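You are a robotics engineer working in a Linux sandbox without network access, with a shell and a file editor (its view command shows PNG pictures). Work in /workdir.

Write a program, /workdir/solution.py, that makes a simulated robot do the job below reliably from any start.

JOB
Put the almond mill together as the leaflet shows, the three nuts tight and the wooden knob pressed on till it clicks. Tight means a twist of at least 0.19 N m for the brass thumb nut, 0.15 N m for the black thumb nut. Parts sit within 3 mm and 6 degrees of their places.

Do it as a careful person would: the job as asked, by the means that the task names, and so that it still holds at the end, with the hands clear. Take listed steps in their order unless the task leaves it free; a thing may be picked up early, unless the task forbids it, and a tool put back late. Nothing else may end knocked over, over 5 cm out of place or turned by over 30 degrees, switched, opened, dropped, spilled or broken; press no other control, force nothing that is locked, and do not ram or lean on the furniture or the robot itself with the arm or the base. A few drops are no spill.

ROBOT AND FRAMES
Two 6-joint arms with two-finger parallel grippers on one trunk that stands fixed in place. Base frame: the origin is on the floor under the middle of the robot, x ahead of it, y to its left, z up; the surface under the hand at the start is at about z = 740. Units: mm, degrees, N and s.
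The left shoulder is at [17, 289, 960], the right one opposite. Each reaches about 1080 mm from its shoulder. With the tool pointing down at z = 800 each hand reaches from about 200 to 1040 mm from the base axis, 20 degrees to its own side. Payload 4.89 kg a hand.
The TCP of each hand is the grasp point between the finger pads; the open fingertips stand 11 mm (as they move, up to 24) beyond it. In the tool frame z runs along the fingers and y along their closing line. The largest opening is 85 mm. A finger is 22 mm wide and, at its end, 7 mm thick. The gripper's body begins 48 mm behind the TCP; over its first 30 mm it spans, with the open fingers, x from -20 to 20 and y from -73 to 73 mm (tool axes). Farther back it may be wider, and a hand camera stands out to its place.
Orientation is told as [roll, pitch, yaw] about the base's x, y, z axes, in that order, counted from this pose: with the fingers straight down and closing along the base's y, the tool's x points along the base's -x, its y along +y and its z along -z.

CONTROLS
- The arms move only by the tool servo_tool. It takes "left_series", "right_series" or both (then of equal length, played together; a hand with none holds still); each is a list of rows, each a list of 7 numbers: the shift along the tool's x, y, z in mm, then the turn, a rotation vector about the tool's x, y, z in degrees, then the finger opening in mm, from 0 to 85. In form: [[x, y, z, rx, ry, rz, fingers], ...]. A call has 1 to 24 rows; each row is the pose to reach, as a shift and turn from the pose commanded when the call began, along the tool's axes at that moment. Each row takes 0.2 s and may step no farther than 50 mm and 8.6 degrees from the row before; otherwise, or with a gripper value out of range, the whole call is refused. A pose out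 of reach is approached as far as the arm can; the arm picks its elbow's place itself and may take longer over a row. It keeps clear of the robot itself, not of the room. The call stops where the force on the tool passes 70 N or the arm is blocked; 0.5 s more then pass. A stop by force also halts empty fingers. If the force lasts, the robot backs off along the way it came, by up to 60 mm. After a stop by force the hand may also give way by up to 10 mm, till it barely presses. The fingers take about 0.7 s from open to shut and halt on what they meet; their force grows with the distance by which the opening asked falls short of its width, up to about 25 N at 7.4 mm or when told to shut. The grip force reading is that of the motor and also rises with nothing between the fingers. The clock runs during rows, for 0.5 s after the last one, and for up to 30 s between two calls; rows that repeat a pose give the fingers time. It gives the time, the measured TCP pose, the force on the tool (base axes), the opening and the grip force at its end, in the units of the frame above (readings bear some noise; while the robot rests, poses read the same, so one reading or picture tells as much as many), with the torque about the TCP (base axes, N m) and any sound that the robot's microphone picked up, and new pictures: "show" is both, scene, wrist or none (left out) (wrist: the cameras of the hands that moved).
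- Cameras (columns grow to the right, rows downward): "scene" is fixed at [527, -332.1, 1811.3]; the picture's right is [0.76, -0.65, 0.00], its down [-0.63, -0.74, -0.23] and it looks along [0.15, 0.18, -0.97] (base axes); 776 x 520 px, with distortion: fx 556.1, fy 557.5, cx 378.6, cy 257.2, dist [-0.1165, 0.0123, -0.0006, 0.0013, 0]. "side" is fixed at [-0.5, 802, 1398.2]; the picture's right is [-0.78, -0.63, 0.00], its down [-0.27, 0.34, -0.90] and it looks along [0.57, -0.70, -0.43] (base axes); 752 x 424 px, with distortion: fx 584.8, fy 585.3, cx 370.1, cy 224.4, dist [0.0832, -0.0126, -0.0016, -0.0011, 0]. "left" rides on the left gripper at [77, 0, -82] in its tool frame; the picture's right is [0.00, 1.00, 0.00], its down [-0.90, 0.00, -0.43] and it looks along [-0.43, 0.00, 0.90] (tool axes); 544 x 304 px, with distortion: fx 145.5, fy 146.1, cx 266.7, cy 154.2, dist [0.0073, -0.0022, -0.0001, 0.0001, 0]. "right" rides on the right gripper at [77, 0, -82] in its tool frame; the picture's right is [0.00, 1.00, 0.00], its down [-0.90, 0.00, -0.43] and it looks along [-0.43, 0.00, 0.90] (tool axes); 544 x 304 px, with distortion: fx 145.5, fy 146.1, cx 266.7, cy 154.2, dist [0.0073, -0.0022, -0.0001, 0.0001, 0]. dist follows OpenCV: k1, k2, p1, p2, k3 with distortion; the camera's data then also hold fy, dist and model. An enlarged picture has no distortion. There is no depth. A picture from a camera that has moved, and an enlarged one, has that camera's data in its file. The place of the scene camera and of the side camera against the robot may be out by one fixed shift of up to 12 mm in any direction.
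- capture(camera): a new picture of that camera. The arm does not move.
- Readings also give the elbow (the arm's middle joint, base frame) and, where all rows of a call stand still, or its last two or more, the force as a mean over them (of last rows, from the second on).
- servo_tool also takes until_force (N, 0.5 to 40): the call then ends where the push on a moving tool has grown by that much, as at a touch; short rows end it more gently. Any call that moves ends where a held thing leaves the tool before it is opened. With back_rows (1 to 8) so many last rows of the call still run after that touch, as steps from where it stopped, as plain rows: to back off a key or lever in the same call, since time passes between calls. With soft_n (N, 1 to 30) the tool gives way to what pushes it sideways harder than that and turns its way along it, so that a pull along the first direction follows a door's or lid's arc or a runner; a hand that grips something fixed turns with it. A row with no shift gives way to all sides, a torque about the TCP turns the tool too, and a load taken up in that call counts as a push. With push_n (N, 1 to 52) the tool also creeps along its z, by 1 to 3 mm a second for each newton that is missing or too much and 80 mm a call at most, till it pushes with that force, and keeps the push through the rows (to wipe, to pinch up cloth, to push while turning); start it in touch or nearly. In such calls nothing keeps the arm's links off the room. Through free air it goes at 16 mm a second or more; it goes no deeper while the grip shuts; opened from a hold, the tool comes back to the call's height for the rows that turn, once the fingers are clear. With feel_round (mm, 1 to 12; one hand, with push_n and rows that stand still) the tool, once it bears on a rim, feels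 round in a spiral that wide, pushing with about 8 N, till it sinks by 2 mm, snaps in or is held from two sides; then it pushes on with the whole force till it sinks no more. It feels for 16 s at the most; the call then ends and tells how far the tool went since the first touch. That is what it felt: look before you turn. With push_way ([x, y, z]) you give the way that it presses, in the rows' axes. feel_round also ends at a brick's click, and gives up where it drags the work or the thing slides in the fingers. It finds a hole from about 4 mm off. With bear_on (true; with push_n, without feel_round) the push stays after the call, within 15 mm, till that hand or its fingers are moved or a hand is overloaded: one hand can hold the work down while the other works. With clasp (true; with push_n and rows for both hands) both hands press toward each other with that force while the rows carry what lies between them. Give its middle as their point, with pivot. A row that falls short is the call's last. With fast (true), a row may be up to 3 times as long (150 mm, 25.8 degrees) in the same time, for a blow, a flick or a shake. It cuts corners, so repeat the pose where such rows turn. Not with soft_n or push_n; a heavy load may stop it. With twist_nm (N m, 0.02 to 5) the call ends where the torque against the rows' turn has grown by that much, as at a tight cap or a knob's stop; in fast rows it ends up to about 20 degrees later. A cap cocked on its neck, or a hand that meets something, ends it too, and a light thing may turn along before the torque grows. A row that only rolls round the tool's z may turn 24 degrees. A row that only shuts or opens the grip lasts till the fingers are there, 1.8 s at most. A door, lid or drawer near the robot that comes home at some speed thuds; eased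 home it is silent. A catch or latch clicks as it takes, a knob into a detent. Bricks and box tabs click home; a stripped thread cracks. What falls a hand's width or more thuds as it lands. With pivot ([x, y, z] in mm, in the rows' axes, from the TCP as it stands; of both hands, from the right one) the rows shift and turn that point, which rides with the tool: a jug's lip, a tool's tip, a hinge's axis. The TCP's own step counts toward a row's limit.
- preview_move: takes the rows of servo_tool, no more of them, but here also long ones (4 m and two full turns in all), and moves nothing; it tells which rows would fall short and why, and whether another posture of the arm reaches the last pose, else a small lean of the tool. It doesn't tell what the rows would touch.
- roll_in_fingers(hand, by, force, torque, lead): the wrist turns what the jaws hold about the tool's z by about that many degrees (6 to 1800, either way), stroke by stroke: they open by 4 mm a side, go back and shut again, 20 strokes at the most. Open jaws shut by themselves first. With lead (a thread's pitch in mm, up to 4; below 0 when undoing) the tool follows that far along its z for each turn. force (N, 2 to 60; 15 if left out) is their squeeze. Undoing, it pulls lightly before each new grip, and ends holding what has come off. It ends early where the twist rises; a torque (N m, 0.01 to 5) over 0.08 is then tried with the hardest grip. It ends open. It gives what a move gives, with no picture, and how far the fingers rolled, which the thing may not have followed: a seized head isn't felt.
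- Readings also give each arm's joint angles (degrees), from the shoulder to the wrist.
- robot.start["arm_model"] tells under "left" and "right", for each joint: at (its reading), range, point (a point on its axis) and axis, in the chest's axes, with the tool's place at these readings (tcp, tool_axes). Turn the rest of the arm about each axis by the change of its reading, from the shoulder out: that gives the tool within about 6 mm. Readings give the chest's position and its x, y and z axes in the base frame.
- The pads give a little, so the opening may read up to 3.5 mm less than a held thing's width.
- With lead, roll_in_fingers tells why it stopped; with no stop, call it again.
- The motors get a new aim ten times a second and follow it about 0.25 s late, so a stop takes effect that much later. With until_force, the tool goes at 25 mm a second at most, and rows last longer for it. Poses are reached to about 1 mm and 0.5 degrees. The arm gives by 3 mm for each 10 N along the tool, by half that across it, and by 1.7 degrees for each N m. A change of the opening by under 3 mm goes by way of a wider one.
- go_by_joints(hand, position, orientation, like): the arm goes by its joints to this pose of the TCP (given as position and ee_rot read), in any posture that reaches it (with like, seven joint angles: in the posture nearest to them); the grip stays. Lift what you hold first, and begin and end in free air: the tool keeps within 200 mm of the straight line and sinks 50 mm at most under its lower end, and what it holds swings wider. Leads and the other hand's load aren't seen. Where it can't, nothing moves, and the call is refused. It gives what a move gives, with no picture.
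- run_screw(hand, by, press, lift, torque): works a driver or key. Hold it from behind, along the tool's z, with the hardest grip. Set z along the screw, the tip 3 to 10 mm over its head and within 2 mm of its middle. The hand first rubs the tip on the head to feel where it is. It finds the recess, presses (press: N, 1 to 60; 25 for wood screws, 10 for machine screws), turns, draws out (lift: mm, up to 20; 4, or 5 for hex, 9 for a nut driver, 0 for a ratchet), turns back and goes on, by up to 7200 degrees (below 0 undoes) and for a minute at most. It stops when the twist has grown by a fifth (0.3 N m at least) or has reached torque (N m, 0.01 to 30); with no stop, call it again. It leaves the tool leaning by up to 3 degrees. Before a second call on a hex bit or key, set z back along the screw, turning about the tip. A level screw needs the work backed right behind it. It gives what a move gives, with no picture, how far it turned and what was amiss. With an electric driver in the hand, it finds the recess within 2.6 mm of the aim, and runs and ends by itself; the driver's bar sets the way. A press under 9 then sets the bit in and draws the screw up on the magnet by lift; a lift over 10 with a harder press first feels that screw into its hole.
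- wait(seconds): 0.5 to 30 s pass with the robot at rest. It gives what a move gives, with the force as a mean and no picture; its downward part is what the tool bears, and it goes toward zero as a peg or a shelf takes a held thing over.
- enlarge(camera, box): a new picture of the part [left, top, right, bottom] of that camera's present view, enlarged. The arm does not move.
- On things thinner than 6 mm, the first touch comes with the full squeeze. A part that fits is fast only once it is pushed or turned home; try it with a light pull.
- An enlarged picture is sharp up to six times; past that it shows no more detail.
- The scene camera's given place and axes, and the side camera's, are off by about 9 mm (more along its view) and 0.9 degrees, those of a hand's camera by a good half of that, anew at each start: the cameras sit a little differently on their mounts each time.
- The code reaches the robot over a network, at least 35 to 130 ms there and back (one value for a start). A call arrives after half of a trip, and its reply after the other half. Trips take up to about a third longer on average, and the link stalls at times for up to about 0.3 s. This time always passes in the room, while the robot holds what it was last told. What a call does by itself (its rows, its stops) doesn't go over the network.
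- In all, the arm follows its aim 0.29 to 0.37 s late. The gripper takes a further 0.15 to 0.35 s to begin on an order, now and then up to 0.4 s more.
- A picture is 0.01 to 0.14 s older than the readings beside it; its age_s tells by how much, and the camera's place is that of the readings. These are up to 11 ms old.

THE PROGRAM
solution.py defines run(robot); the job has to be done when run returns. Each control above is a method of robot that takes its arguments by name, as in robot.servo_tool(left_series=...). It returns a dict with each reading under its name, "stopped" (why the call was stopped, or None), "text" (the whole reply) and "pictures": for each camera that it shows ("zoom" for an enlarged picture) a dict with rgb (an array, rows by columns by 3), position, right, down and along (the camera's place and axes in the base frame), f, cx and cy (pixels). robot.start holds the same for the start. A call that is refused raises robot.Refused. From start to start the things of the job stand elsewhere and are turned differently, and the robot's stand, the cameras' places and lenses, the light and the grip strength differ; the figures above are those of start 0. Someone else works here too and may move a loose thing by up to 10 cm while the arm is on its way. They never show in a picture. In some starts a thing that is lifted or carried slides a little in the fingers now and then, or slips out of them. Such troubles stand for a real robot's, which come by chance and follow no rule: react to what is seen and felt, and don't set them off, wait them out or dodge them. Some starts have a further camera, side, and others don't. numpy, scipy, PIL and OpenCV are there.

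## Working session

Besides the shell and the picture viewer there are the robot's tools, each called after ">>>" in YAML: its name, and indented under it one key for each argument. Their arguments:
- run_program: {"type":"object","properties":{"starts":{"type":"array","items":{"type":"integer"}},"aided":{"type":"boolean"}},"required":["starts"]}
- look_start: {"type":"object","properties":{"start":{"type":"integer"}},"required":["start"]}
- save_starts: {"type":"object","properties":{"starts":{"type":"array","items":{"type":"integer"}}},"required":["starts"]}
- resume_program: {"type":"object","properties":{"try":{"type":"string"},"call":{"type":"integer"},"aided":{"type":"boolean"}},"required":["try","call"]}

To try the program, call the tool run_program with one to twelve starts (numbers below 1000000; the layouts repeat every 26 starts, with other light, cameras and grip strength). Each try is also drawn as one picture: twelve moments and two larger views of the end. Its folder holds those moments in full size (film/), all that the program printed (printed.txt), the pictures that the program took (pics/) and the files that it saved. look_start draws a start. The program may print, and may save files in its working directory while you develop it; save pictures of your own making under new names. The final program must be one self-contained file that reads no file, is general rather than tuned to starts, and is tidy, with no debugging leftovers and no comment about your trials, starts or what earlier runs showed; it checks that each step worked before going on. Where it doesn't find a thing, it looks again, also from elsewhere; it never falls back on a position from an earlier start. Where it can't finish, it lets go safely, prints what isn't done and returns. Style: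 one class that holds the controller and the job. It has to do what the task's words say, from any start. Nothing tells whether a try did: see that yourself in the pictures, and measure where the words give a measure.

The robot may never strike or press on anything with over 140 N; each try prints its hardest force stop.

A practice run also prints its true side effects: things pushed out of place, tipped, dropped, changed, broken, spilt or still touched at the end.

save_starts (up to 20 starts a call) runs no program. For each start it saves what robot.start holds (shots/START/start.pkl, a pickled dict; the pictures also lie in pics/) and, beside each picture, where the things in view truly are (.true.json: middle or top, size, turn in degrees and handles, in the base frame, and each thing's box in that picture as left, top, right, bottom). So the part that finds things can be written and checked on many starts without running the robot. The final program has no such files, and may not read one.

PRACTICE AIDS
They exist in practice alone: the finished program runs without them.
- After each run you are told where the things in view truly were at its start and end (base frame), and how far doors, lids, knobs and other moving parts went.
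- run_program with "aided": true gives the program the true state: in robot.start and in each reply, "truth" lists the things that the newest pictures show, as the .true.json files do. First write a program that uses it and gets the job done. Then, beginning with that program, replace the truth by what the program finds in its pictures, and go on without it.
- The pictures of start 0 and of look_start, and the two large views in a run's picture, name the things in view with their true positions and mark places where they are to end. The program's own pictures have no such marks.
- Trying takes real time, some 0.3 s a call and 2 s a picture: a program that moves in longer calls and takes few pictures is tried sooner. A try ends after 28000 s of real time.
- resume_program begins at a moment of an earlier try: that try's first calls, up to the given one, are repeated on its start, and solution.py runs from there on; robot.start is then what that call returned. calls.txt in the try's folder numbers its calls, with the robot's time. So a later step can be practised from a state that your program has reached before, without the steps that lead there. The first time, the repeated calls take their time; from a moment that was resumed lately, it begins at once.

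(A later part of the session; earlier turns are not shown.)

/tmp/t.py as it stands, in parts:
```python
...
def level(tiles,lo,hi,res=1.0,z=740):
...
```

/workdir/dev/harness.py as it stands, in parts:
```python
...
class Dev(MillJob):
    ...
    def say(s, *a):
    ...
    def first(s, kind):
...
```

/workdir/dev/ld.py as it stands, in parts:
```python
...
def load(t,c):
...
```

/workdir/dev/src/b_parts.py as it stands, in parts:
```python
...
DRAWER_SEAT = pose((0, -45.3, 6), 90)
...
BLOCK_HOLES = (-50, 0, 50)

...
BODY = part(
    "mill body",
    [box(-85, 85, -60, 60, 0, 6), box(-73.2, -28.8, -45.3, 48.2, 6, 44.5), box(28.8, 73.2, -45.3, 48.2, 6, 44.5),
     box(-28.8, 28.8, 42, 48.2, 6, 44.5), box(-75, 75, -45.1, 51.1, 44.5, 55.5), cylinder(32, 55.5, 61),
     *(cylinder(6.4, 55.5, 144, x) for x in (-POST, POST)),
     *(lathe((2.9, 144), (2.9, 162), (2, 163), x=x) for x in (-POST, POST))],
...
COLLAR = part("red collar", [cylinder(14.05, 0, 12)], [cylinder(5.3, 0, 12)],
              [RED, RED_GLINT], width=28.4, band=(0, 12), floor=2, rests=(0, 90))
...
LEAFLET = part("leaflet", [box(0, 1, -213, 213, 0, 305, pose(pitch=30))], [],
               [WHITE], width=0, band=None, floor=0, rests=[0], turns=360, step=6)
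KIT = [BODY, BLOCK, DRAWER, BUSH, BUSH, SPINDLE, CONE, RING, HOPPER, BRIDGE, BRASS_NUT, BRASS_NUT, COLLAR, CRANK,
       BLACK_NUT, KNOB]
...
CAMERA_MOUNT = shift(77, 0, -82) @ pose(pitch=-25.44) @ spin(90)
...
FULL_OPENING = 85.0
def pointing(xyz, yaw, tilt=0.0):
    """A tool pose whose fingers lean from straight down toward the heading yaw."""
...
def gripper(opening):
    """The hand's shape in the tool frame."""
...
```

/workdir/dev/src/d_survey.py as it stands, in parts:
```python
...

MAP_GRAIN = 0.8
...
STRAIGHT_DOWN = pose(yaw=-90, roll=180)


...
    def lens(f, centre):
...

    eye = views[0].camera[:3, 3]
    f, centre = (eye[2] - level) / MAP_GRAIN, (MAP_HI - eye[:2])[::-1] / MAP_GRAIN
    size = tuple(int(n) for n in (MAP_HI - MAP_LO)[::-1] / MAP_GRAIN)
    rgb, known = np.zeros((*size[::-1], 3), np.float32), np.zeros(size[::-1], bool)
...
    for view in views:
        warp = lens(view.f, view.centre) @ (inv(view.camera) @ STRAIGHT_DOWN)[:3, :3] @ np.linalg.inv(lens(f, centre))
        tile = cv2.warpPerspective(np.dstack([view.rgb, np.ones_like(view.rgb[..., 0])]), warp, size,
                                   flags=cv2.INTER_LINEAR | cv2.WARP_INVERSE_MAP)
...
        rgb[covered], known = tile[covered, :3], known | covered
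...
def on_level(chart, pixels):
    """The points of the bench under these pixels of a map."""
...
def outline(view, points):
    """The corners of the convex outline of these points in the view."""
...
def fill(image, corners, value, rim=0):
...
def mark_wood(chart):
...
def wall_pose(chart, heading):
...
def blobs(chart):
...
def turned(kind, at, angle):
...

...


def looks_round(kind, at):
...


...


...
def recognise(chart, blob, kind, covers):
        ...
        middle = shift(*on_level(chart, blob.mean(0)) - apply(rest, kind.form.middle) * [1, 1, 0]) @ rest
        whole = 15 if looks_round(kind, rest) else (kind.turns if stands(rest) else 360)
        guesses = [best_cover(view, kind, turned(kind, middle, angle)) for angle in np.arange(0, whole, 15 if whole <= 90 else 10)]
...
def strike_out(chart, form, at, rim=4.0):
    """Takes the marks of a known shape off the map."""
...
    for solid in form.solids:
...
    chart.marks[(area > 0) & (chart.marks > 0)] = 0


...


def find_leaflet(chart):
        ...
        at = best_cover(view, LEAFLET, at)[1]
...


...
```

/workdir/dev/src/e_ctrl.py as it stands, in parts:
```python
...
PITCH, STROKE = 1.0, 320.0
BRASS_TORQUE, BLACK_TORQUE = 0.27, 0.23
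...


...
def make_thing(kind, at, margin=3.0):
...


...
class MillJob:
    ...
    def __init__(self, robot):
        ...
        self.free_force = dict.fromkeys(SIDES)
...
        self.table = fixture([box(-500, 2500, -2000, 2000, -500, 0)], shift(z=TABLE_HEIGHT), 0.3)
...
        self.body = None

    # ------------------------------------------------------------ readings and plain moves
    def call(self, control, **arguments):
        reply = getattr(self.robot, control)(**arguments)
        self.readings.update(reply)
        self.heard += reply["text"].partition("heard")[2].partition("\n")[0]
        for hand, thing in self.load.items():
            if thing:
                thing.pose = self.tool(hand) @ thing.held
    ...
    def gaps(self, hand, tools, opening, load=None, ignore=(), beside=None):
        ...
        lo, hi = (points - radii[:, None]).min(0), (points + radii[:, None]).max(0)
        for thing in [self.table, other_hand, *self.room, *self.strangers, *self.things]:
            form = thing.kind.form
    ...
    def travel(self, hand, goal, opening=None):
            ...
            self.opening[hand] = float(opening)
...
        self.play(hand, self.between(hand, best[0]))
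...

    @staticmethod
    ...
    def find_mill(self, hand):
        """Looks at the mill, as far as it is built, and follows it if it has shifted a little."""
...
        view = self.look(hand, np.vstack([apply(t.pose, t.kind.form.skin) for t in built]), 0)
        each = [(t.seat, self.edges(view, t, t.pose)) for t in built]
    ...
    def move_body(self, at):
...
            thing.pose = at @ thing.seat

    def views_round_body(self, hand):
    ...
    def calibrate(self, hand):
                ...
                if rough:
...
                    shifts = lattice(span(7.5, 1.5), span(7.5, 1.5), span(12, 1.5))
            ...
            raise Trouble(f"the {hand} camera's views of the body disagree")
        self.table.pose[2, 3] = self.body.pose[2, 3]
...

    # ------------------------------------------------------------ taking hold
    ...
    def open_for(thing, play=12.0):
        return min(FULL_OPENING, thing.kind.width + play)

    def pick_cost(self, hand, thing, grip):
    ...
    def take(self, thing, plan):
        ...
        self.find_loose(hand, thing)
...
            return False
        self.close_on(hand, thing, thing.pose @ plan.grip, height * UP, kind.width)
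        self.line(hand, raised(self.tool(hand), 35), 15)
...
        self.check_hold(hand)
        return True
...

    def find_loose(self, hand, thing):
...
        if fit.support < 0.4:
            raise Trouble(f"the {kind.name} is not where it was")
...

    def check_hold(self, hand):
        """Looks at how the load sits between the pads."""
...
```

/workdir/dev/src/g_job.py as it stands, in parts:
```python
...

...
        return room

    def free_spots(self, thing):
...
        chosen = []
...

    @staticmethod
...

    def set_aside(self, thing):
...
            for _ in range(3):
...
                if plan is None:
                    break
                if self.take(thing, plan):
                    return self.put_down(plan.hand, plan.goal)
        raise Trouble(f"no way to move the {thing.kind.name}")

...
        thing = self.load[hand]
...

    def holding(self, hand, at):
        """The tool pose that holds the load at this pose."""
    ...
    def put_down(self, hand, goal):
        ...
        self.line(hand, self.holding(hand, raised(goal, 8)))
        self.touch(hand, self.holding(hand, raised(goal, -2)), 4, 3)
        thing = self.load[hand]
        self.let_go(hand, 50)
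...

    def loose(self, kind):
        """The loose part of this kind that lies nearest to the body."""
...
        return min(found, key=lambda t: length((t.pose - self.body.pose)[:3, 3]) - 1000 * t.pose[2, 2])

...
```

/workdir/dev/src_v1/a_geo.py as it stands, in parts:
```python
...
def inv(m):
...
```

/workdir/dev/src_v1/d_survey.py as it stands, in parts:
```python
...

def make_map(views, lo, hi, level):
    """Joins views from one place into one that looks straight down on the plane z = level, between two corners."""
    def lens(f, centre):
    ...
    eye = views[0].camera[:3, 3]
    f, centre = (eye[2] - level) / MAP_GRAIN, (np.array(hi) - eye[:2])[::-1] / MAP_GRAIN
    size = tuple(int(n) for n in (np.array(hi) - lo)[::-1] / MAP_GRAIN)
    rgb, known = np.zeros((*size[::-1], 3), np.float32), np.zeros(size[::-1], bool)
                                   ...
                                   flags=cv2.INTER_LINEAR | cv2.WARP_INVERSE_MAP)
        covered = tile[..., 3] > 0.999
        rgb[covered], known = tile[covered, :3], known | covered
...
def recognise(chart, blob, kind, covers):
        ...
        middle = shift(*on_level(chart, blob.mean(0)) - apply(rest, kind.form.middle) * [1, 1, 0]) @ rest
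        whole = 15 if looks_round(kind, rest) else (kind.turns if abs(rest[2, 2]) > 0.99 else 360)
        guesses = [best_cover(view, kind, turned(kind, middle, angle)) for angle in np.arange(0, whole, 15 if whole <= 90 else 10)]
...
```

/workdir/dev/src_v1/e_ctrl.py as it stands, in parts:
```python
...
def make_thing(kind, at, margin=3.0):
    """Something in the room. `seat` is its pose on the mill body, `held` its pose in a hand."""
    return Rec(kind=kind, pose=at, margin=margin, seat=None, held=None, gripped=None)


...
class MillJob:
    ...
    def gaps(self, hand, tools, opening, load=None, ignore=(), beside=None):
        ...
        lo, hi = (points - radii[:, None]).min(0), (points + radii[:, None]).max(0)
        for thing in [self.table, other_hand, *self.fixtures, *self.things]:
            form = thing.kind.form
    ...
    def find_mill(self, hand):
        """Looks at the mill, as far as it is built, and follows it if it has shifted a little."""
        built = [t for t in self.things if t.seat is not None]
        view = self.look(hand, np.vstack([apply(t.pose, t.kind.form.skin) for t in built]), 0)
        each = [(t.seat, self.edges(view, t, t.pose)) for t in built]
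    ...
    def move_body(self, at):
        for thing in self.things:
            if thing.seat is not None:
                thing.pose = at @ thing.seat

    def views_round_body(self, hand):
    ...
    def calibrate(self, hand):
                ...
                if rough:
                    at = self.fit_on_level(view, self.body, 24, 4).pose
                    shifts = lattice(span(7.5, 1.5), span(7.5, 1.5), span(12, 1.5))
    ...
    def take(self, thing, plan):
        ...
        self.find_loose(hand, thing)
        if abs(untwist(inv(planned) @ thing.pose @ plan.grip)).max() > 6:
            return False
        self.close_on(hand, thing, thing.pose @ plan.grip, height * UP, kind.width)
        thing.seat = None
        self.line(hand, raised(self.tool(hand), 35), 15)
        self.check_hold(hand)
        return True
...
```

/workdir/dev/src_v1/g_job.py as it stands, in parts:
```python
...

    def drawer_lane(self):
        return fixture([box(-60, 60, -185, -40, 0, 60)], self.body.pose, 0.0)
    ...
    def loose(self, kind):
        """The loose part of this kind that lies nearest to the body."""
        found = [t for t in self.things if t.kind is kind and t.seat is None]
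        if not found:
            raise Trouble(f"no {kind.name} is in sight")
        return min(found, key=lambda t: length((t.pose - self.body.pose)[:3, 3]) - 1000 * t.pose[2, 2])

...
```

View /workdir/dev/a.png

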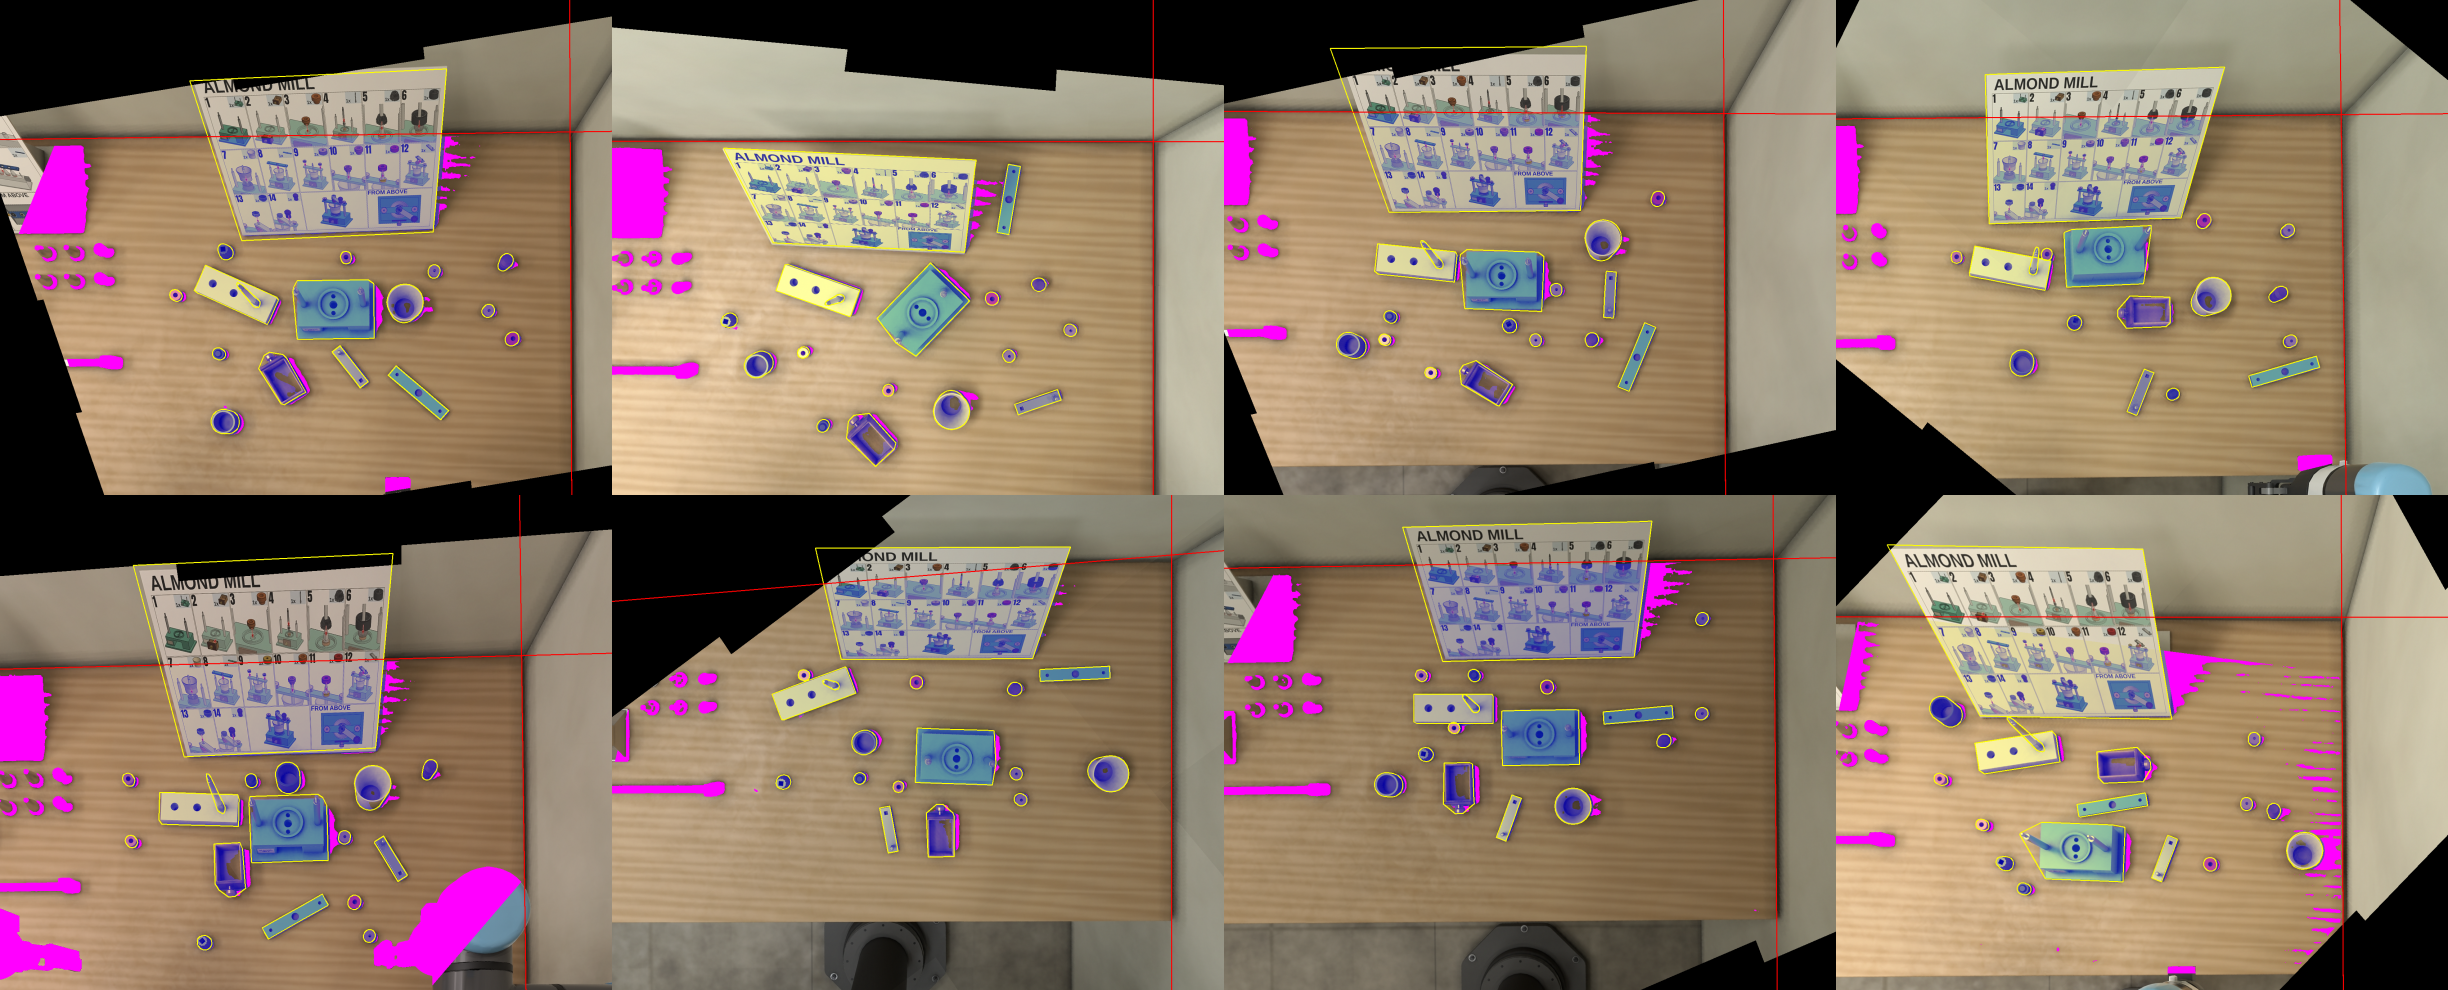

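```bash
cd /workdir/dev; cp -r src src_v1
python3 - <<'EOF'
import re
def sub(path, old, new, count=1):
    s = open(path).read()
    assert s.count(old) >= 1, (path, old)
    assert count != 1 or s.count(old) == 1, (path, old, s.count(old))
    open(path, 'w').write(s.replace(old, new))

# ---- d_survey
D = 'src/d_survey.py'
sub(D, '''MAP_GRAIN = 0.8
''', '''MAP_GRAIN = 0.8
MAP_LO, MAP_HI = np.array([250.0, -800.0]), np.array([1350.0, 560.0])
''')
sub(D, '''def make_map(views, lo, hi, level):
    """Joins views from one place into one that looks straight down on the plane z = level, between two corners."""''',
'''def make_map(views, level):
    """Joins views from one place into one that looks straight down on the plane z = level."""''')
sub(D, '(np.array(hi) - eye[:2])[::-1] / MAP_GRAIN', '(MAP_HI - eye[:2])[::-1] / MAP_GRAIN')
sub(D, '(np.array(hi) - lo)[::-1] / MAP_GRAIN', '(MAP_HI - MAP_LO)[::-1] / MAP_GRAIN')
sub(D, '''    for view in views:
        warp = lens(view.f, view.centre) @ (inv(view.camera) @ STRAIGHT_DOWN)[:3, :3] @ np.linalg.inv(lens(f, centre))
''', '''    columns, rows = np.meshgrid(*map(np.arange, size), sparse=True)
    for view in views:
        warp = lens(view.f, view.centre) @ (inv(view.camera) @ STRAIGHT_DOWN)[:3, :3] @ np.linalg.inv(lens(f, centre))
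''')
sub(D, 'covered = tile[..., 3] > 0.999', 'covered = (tile[..., 3] > 0.999) & (warp[2, 0] * columns + warp[2, 1] * rows + warp[2, 2] > 0)')
sub(D, '''    for solid in form.solids:
        area = fill(np.zeros(chart.marks.shape, np.uint8), outline(chart, apply(at, skin(solid, 8))), 1, rim / MAP_GRAIN)
        chart.marks[(area > 0) & (chart.marks > 0)] = 0
''', '''    area = np.zeros(chart.marks.shape, np.uint8)
    for solid in form.solids:
        points = apply(at, skin(solid, 8))
        points = points[points[:, 2] < chart.camera[2, 3] - 20]
        if len(points):
            fill(area, outline(chart, points), 1, rim / MAP_GRAIN)
    chart.marks[(area > 0) & (chart.marks > 0)] = 0


def strangers(chart):
    """A box and its pose for each thing on the map that is not accounted for. A large one may be a leaflet."""
    for blob in blobs(chart):
        area = cv2.drawContours(np.zeros(chart.marks.shape, np.uint8), [blob], 0, 1, -1) > 0
        if length(np.median(chart.tint[area], axis=0)[:2]) > 0.13:
            middle, sides, angle = cv2.minAreaRect(on_level(chart, blob)[:, :2].astype(np.float32))
            x, y = np.array(sides) / 2
            height = 270 if min(sides) > 100 else 45 if min(sides) < 45 else 60
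            yield box(-x, x, -y, y, 0, height), pose((*middle, chart.level), angle)
''')
sub(D, '''    return lay_on(chart, LEAFLET, at, 6)
''', '''    return lay_on(chart, LEAFLET, at, 6)[0]
''')
sub(D, '''def looks_round(kind, at):
    return kind.turns is None and abs(at[2, 2]) > 0.99
''', '''def stands(at):
    return abs(at[2, 2]) > 0.97


def looks_round(kind, at):
    return kind.turns is None and stands(at)


def end_for_end(kind, at):
    """The pose in which the part covers the same ground the other way round."""
    if kind.grip_x is None and kind is not BODY and stands(at):
        return at @ pose(2 * kind.form.middle, pitch=180)
    return turned(kind, at, 180)
''')
sub(D, "(kind.turns if abs(rest[2, 2]) > 0.99 else 360)", "(kind.turns if stands(rest) else 360)")

# ---- e_ctrl
E = 'src/e_ctrl.py'
sub(E, '''    """Something in the room. `seat` is its pose on the mill body, `held` its pose in a hand."""
    return Rec(kind=kind, pose=at, margin=margin, seat=None, held=None, gripped=None)
''', '''    """Something in the room. `seat` is its pose on the mill body, `held` its pose in a hand,
    and `sighted` its pose by the scene camera while no hand's camera has seen it."""
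    return Rec(kind=kind, pose=at, margin=margin, seat=None, held=None, gripped=None, sighted=None)
''')
sub(E, '''        self.table = fixture([box(-500, 2500, -2000, 2000, -500, 0)], shift(z=TABLE_HEIGHT), 0.3)
        self.fixtures = []
        self.things = []
        self.body = None
''', '''        self.exits = {hand: [] for hand in SIDES}
        self.calibrated = []
        self.heard = ""
        self.table = fixture([box(-500, 2500, -2000, 2000, -500, 0)], shift(z=TABLE_HEIGHT), 0.3)
        self.front_edge = None
        self.room, self.strangers, self.things = [], [], []
        self.scene_errors = []
        self.body = None
''')
sub(E, '''        self.readings.update(reply)
        for hand''', '''        self.readings.update(reply)
        self.heard += reply["text"].partition("heard")[2].partition("\\n")[0]
        for hand''')
sub(E, '[self.table, other_hand, *self.fixtures, *self.things]', '[self.table, other_hand, *self.room, *self.strangers, *self.things]')
sub(E, '''        self.play(hand, self.between(hand, best[0]))
''', '''        self.exits[hand] = []
        self.play(hand, self.between(hand, best[0]))
        self.exits[hand] = [goal[:3, 3]]
''')
sub(E, '''        return min(FULL_OPENING, thing.kind.width + play)
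''', '''        return min(FULL_OPENING, thing.kind.width + play)
''')
sub(E, '''        if abs(untwist(inv(planned) @ thing.pose @ plan.grip)).max() > 6:
            return False
''', '''        moved = abs(untwist(inv(planned) @ thing.pose @ plan.grip)).max()
        if moved > 9 or self.pick_cost(hand, thing, plan.grip) == np.inf:
            return False
''')
sub(E, '''        thing.seat = None
        self.line(hand, raised(self.tool(hand), 35), 15)
''', '''        self.line(hand, raised(self.tool(hand), 35), 15)
        self.exits[hand] = []
''')
s = open(E).read()
a, b = s.index('    def find_loose('), s.index('    def check_hold(')
s = s[:a] + '''    def find_loose(self, hand, thing):
        """Looks closely at where a loose part lies, and which way round."""
        kind, reach = thing.kind, 12 if thing.sighted is None else 17
        turn = 0 if looks_round(kind, thing.pose) else 45 if kind.turns == 90 and stands(thing.pose) else 8
        view = self.look_at(hand, thing, reach + 2)
        fit = self.fit_on_level(view, thing, reach, turn)
        if len(kind.rests) > 1 and kind is not COLLAR:
            other = self.fit_on_level(view, thing, reach, turn, end_for_end(kind, thing.pose))
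            fit = other if other.support > fit.support + 0.06 else fit
        if fit.support < 0.4:
            raise Trouble(f"the {kind.name} is not where it was")
        self.confirm(thing, fit.pose)

''' + s[b:]
s = s.replace('''        self.table.pose[2, 3] = self.body.pose[2, 3]
        return found.x, found.fun
''', '''        self.table.pose[2, 3] = self.body.pose[2, 3]
        self.calibrated.append(hand)
''').replace("at = self.fit_on_level(view, self.body, 24, 4).pose", "at = self.fit_on_level(view, self.body, 20, 3).pose")
open(E, 'w').write(s)

# ---- g_job
G = 'src/g_job.py'
s = open(G).read()
a, b = s.index('    def drawer_lane('), s.index('    def holding(')
s = s[:a] + '''    def room_at(self, points, ignore):
        """How far each point is from the bench's front edge and from the nearest thing."""
        room = -apply(inv(self.front_edge), points)[..., 0] - 25
        for thing in [*self.room, *self.strangers, *self.things]:
            for solid in () if any(thing is t for t in ignore) else thing.kind.form.solids:
                room = np.minimum(room, gap(solid, apply(inv(thing.pose), points)))
        return room

    def free_spots(self, thing):
        """A few places on the bench in easy reach with room all round, the best first."""
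        spots = lattice(np.arange(380, 860, 25), np.arange(-450, 260, 25), [self.table_height() + 4])
        room = np.minimum(self.room_at(spots, [thing]), gap(DRAWER_LANE, apply(inv(self.body.pose), spots)))
        room -= thing.kind.form.radius
        cost = length(spots - thing.pose[:3, 3]) / 8 + length(spots[:, :2] - [560, -40]) / 8 - np.minimum(room, 80)
        chosen = []
        for k in np.argsort(cost):
            if room[k] > 15 and len(chosen) < 4 and all(length(spots[k] - spot) > 90 for spot in chosen):
                chosen.append(spots[k] - [0, 0, 4])
        return chosen

    @staticmethod
    def resting(kind, rest, spot):
        """The poses in which a part can lie on the spot in this way."""
        centred = shift(*apply(rest, kind.form.middle)[:2] * -1) @ rest
        return [pose(spot, yaw) @ centred @ spin(a) for yaw in range(0, 360, 30)
                for a in range(0, 360, 15 if kind.grip_x is None and not stands(rest) else 360)]

    def set_aside(self, thing):
        """Moves a part to a free spot, as near to upright as one grip can bring it."""
        for rest, spot in product(thing.kind.rests, self.free_spots(thing)):
            for _ in range(3):
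                plan = self.plan(thing, self.resting(thing.kind, rest, spot), self.lowering_cost(thing, 50))
                if plan is None:
                    break
                if self.take(thing, plan):
                    return self.put_down(plan.hand, plan.goal)
        raise Trouble(f"no way to move the {thing.kind.name}")

    def put_back(self, hand):
        """Sets what the hand holds down on a free spot."""
        thing = self.load[hand]
        cost = self.lowering_cost(thing, 50)
        for rest, spot in product(thing.kind.rests, self.free_spots(thing)):
            least, goal = min(((cost(hand, at, inv(thing.held)) + length(untwist(inv(thing.pose) @ at)[3:]) / 60, at)
                               for at in self.resting(thing.kind, rest, spot)), key=lambda pair: pair[0])
            if least < np.inf:
                return self.put_down(hand, goal)
        raise Trouble(f"no place to set the {thing.kind.name} down")

''' + s[b:]
s = s.replace('''        self.touch(hand, self.holding(hand, raised(goal, -2)), 4, 3)
        self.load[hand].pose = goal
        self.let_go(hand, 50)
''', '''        self.touch(hand, self.holding(hand, raised(goal, -2)), 4, 3)
        thing = self.load[hand]
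        self.let_go(hand, 50)
        thing.pose = goal
''').replace('''        found = [t for t in self.things if t.kind is kind and t.seat is None]
        if not found:
            raise Trouble(f"no {kind.name} is in sight")
''', '''        found = self.on_bench(kind) or self.search_for(kind)
''')
open(G, 'w').write(s)
sub('src/b_parts.py', 'BLOCK_HOLES = ', 'DRAWER_LANE = box(-48, 48, -172, -45, 0, 60)\nBLOCK_HOLES = ')
EOF
cat > src/f_find.py <<'EOF'
    # ------------------------------------------------------------ finding things

    def chart_bench(self, camera):
        """A map of the bench from the scene camera or a hand's, with the robot's arms struck out."""
        size, views = self.lens[camera].size, []
        eye = self.tool(camera) @ self.mount[camera] if camera in SIDES else None
        for corner in lattice(*(np.linspace(0, side * (1 - TILE), 3) for side in size)):
            reply = self.call("enlarge", camera=camera, box=[*corner.tolist(), *(corner + TILE * size).tolist()])
            views.append(make_view(reply["pictures"]["zoom"], eye))
        chart = make_map(views, self.table_height())
        mark_wood(chart)
        for hand in SIDES:
            strike_out(chart, gripper(round(self.width(hand))), self.tool(hand), 30 if eye is None else 10)
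            arm = self.posture(hand, [self.tool(hand)])
            for ball, radius in zip(arm.balls[0], arm.radii) if eye is None else ():
                strike_out(chart, Rec(solids=[cylinder(radius, -radius, radius)]), shift(*ball), 30)
        return chart

    def missing(self):
        """The kinds of the kit whose place is not known."""
        kinds = list(KIT)
        for thing in self.things:
            kinds.pop([kind is thing.kind for kind in kinds].index(True))
        return kinds

    def on_bench(self, kind):
        return [t for t in self.things if t.kind is kind and t.seat is None]

    def mill(self):
        return [t for t in self.things if t.seat is not None]

    def corrected(self, form, at):
        """A pose by the scene camera, less what that camera has been off by at the places nearby."""
        if not self.scene_errors:
            return at
        places, errors = np.array(self.scene_errors).transpose(1, 0, 2)
        weights = 1 / (length(places - apply(at, form.middle)) ** 2 + 30 ** 2) ** 1.5
        return shift(*-np.average(errors, 0, weights)) @ at

    def sight(self, thing):
        """Takes the thing's pose as one that the scene camera gave."""
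        thing.sighted, thing.pose = thing.pose, self.corrected(thing.kind.form, thing.pose)
        return thing

    def confirm(self, thing, at):
        """Takes a thing's pose from a close look, and learns from it how far off the scene camera is there."""
        if thing.sighted is not None:
            seen, true = (apply(p, thing.kind.form.middle) for p in (thing.sighted, at))
            self.scene_errors.append((seen, (seen - true) * [1, 1, 0]))
        thing.pose, thing.sighted = at, None
        for other in [*self.room, *self.strangers, *self.things]:
            if other.sighted is not None:
                other.pose = self.corrected(other.kind.form, other.sighted)

    def survey(self):
        """Finds the room, the mill and every loose part with the scene camera."""
        for hand in SIDES:
            self.park(hand)
        chart = self.chart_bench("scene")
        if not self.room:
            walls = [fixture([box(0, 500, -2000, 2000, 0, 1500)], wall_pose(chart, heading), 12) for heading in (0, -90)]
            self.room = [self.sight(thing) for thing in [make_thing(LEAFLET, find_leaflet(chart), 10), *walls]]
            self.front_edge = wall_pose(chart, 180)
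        strike_out(chart, LEAFLET.form, self.room[0].sighted, 8)
        self.things = self.mill()
        carried = [(t.kind.form, t.seat) for t in self.things if t is not self.body]
        found = find_parts(chart, self.missing() + [BODY] * bool(self.body), carried)
        self.things += [self.sight(make_thing(s.kind, s.pose)) for s in found if s.kind is not BODY]
        sighted = next((s.pose for s in found if s.kind is BODY), None)
        if sighted is None and self.body:
            for thing in self.mill():
                strike_out(chart, thing.kind.form, thing.pose, 45)
        self.strangers = [self.sight(fixture([solid], at, 3)) for solid, at in strangers(chart)]
        self.say("survey", [k.name for k in self.missing()], [(t.pose[:2, 3].round(), t.kind.form.hi.round()) for t in self.strangers if t.pose[1, 3] < 330])  # DEV
        self.locate_mill(sighted)

    def locate_mill(self, sighted):
        """Finds the body exactly, unless the scene camera shows it where it is known to be."""
        if self.body is None:
            self.body = self.search_for(BODY)[0] if sighted is None else make_thing(BODY, sighted)
            self.body.seat, self.body.margin = shift(), 0.7
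            self.things = [self.body, *(t for t in self.things if t is not self.body)]
        elif sighted is not None:
            off = untwist(inv(self.body.pose) @ self.corrected(BODY.form, sighted))
            if length(off[:2]) < 4 and abs(wrap(off[5], 180)) < 2.5 and len(self.calibrated) == len(SIDES):
                return
        if sighted is not None:
            self.move_body(self.corrected(BODY.form, sighted))
        self.find_body()
        for hand in SIDES:
            if hand not in self.calibrated:
                self.calibrate(hand)
                self.park(hand)
        if sighted is not None:
            self.scene_errors = [(place, error) for place, error in self.scene_errors if length(place - sighted[:3, 3]) > 100]
            self.body.sighted = sighted
            self.confirm(self.body, self.body.pose)

    def vantage(self, target, height):
        """A hand, and a pose clear of everything, from which its camera looks down on the target from this height."""
        def cost(choice):
            hand, tool = choice
            return (crowding(self.gaps(hand, [tool], FULL_OPENING) - 25) + length((tool - self.tool(hand))[:3, 3]) / 200
                    + length((tool @ CAMERA_MOUNT)[:2, 3] - target[:2]) / 50)

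        choices = [(hand, pointing((target[0] - back, target[1], self.table_height() + height), yaw))
                   for hand in SIDES for back in (0, 60, 120, 200, 300) for yaw in (0, 180)]
        return cheapest(choices, cost, "no place to look from")

    def find_body(self):
        """Looks from well above at where the body stands, and which way round."""
        body, rough = self.body, self.body.pose
        hand, tool = self.vantage(rough[:3, 3], 320)
        self.travel(hand, tool, FULL_OPENING)
        view = self.look_at(hand, body, 50)
        fits = []
        for at in (rough, rough @ spin(180)):
            self.move_body(at)
            fits.append(self.fit_on_level(view, body, 45, 4))
        fit = fits[int(fits[1].support > fits[0].support + 0.04)]
        self.move_body(fit.pose)
        if fit.support < 0.4:
            raise Trouble("the mill body is not where it was")
        if not self.scene_errors:
            body.sighted = rough
            self.confirm(body, fit.pose)
        if self.calibrated:
            self.travel(hand, raised(tool, -40))
            self.find_mill(hand)
        self.park(hand)

    def search_for(self, kind):
        """Looks over the bench with the hands' cameras, from place after place, until a part of this kind shows."""
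        for place in LOOKOUTS:
            hand, tool = self.vantage(np.array(place), 360)
            self.park(self.other(hand))
            self.travel(hand, tool, FULL_OPENING)
            chart = self.chart_bench(hand)
            for thing in [self.room[0], *self.things]:
                strike_out(chart, thing.kind.form, thing.pose, 8)
            for sighting in find_parts(chart, self.missing(), []):
                self.things.append(make_thing(sighting.kind, sighting.pose))
                middle = apply(sighting.pose, sighting.kind.form.middle)
                self.strangers = [t for t in self.strangers if gap(t.kind.form.solids[0], apply(inv(t.pose), middle)) > 10]
            if self.on_bench(kind):
                return self.on_bench(kind)
        raise Trouble(f"no {kind.name} is in sight")

EOF
python3 - <<'EOF'
E='/workdir/dev/src/e_ctrl.py'
s=open(E).read()
s=s.replace('''BRASS_TORQUE, BLACK_TORQUE = 0.27, 0.23
''','''BRASS_TORQUE, BLACK_TORQUE = 0.27, 0.23
TILE = 0.357
LOOKOUTS = [(600, -220), (600, 130), (880, -420), (850, 220)]
ATTEMPTS = 5
''').replace('''        built = [t for t in self.things if t.seat is not None]
        view''','''        built = self.mill()
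        view''').replace('''        for thing in self.things:
            if thing.seat is not None:
                thing.pose = at @ thing.seat
''','''        for thing in self.mill():
            thing.pose = at @ thing.seat
''')
open(E,'w').write(s)
EOF
tail -c 300 src/e_ctrl.py | cat -A | tail -3; grep -n "seen\|crank \[" ../runs/01[34]_start0/log.txt | cut -c1-150
```

```text
        if lift:$
            self.line(hand, raised(self.tool(hand), lift), 30)$
$
../runs/013_start0/log.txt:39:  seen [ 0.61  0.11  0.    0.    0.   -0.01] 0.82 call 291
../runs/013_start0/log.txt:74:  seen [-0.56  0.05  0.    0.    0.   -0.  ] 0.71 call 317
../runs/013_start0/log.txt:109:  seen [-0.69 -0.62  0.    0.    0.   -0.16] 0.41 call 342
../runs/013_start0/log.txt:110:   T mill crank [  0.5   -1.12 163.95] yaw -4 tilt 7
../runs/013_start0/log.txt:146:   T mill crank [ -1.45  -2.17 158.95] yaw -158 tilt 11
../runs/013_start0/log.txt:153:   T mill crank [ -2.62  -1.96 157.95] yaw -157 tilt 11
../runs/013_start0/log.txt:160:   T mill crank [ -1.45  -2.17 158.95] yaw -158 tilt 11
../runs/013_start0/log.txt:167:   T mill crank [ -1.45  -2.17 159.95] yaw -158 tilt 10
../runs/014_start0/log.txt:36:  seen mill crank [-0.89  0.07  0.36  0.03  0.08  0.27] 0.7 143
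../runs/014_start0/log.txt:39:   T mill crank [  0.09  -1.9  156.95] yaw -92 tilt 12
../runs/014_start0/log.txt:74:  crank [ 0.63  0.28  3.3  -0.33 13.49  1.23] 0.8342541436464088 0.4137496594467066
../runs/014_start0/log.txt:140:  seen black thumb nut [-1.16 -1.57 -0.15 -0.02  0.17 -0.  ] 0.68 152
../runs/014_start0/log.txt:143:  crank [-0.21  0.06  0.01  0.03 -0.02 -0.11] 0.6568047337278107 0.2814033123931503
../runs/014_start0/log.txt:147:   T mill crank [ -0.63  -1.86 172.95] yaw -91 tilt 1
../runs/014_start0/log.txt:310:   T mill crank [ -0.76  -2.38 171.95] yaw -89 tilt 1
```

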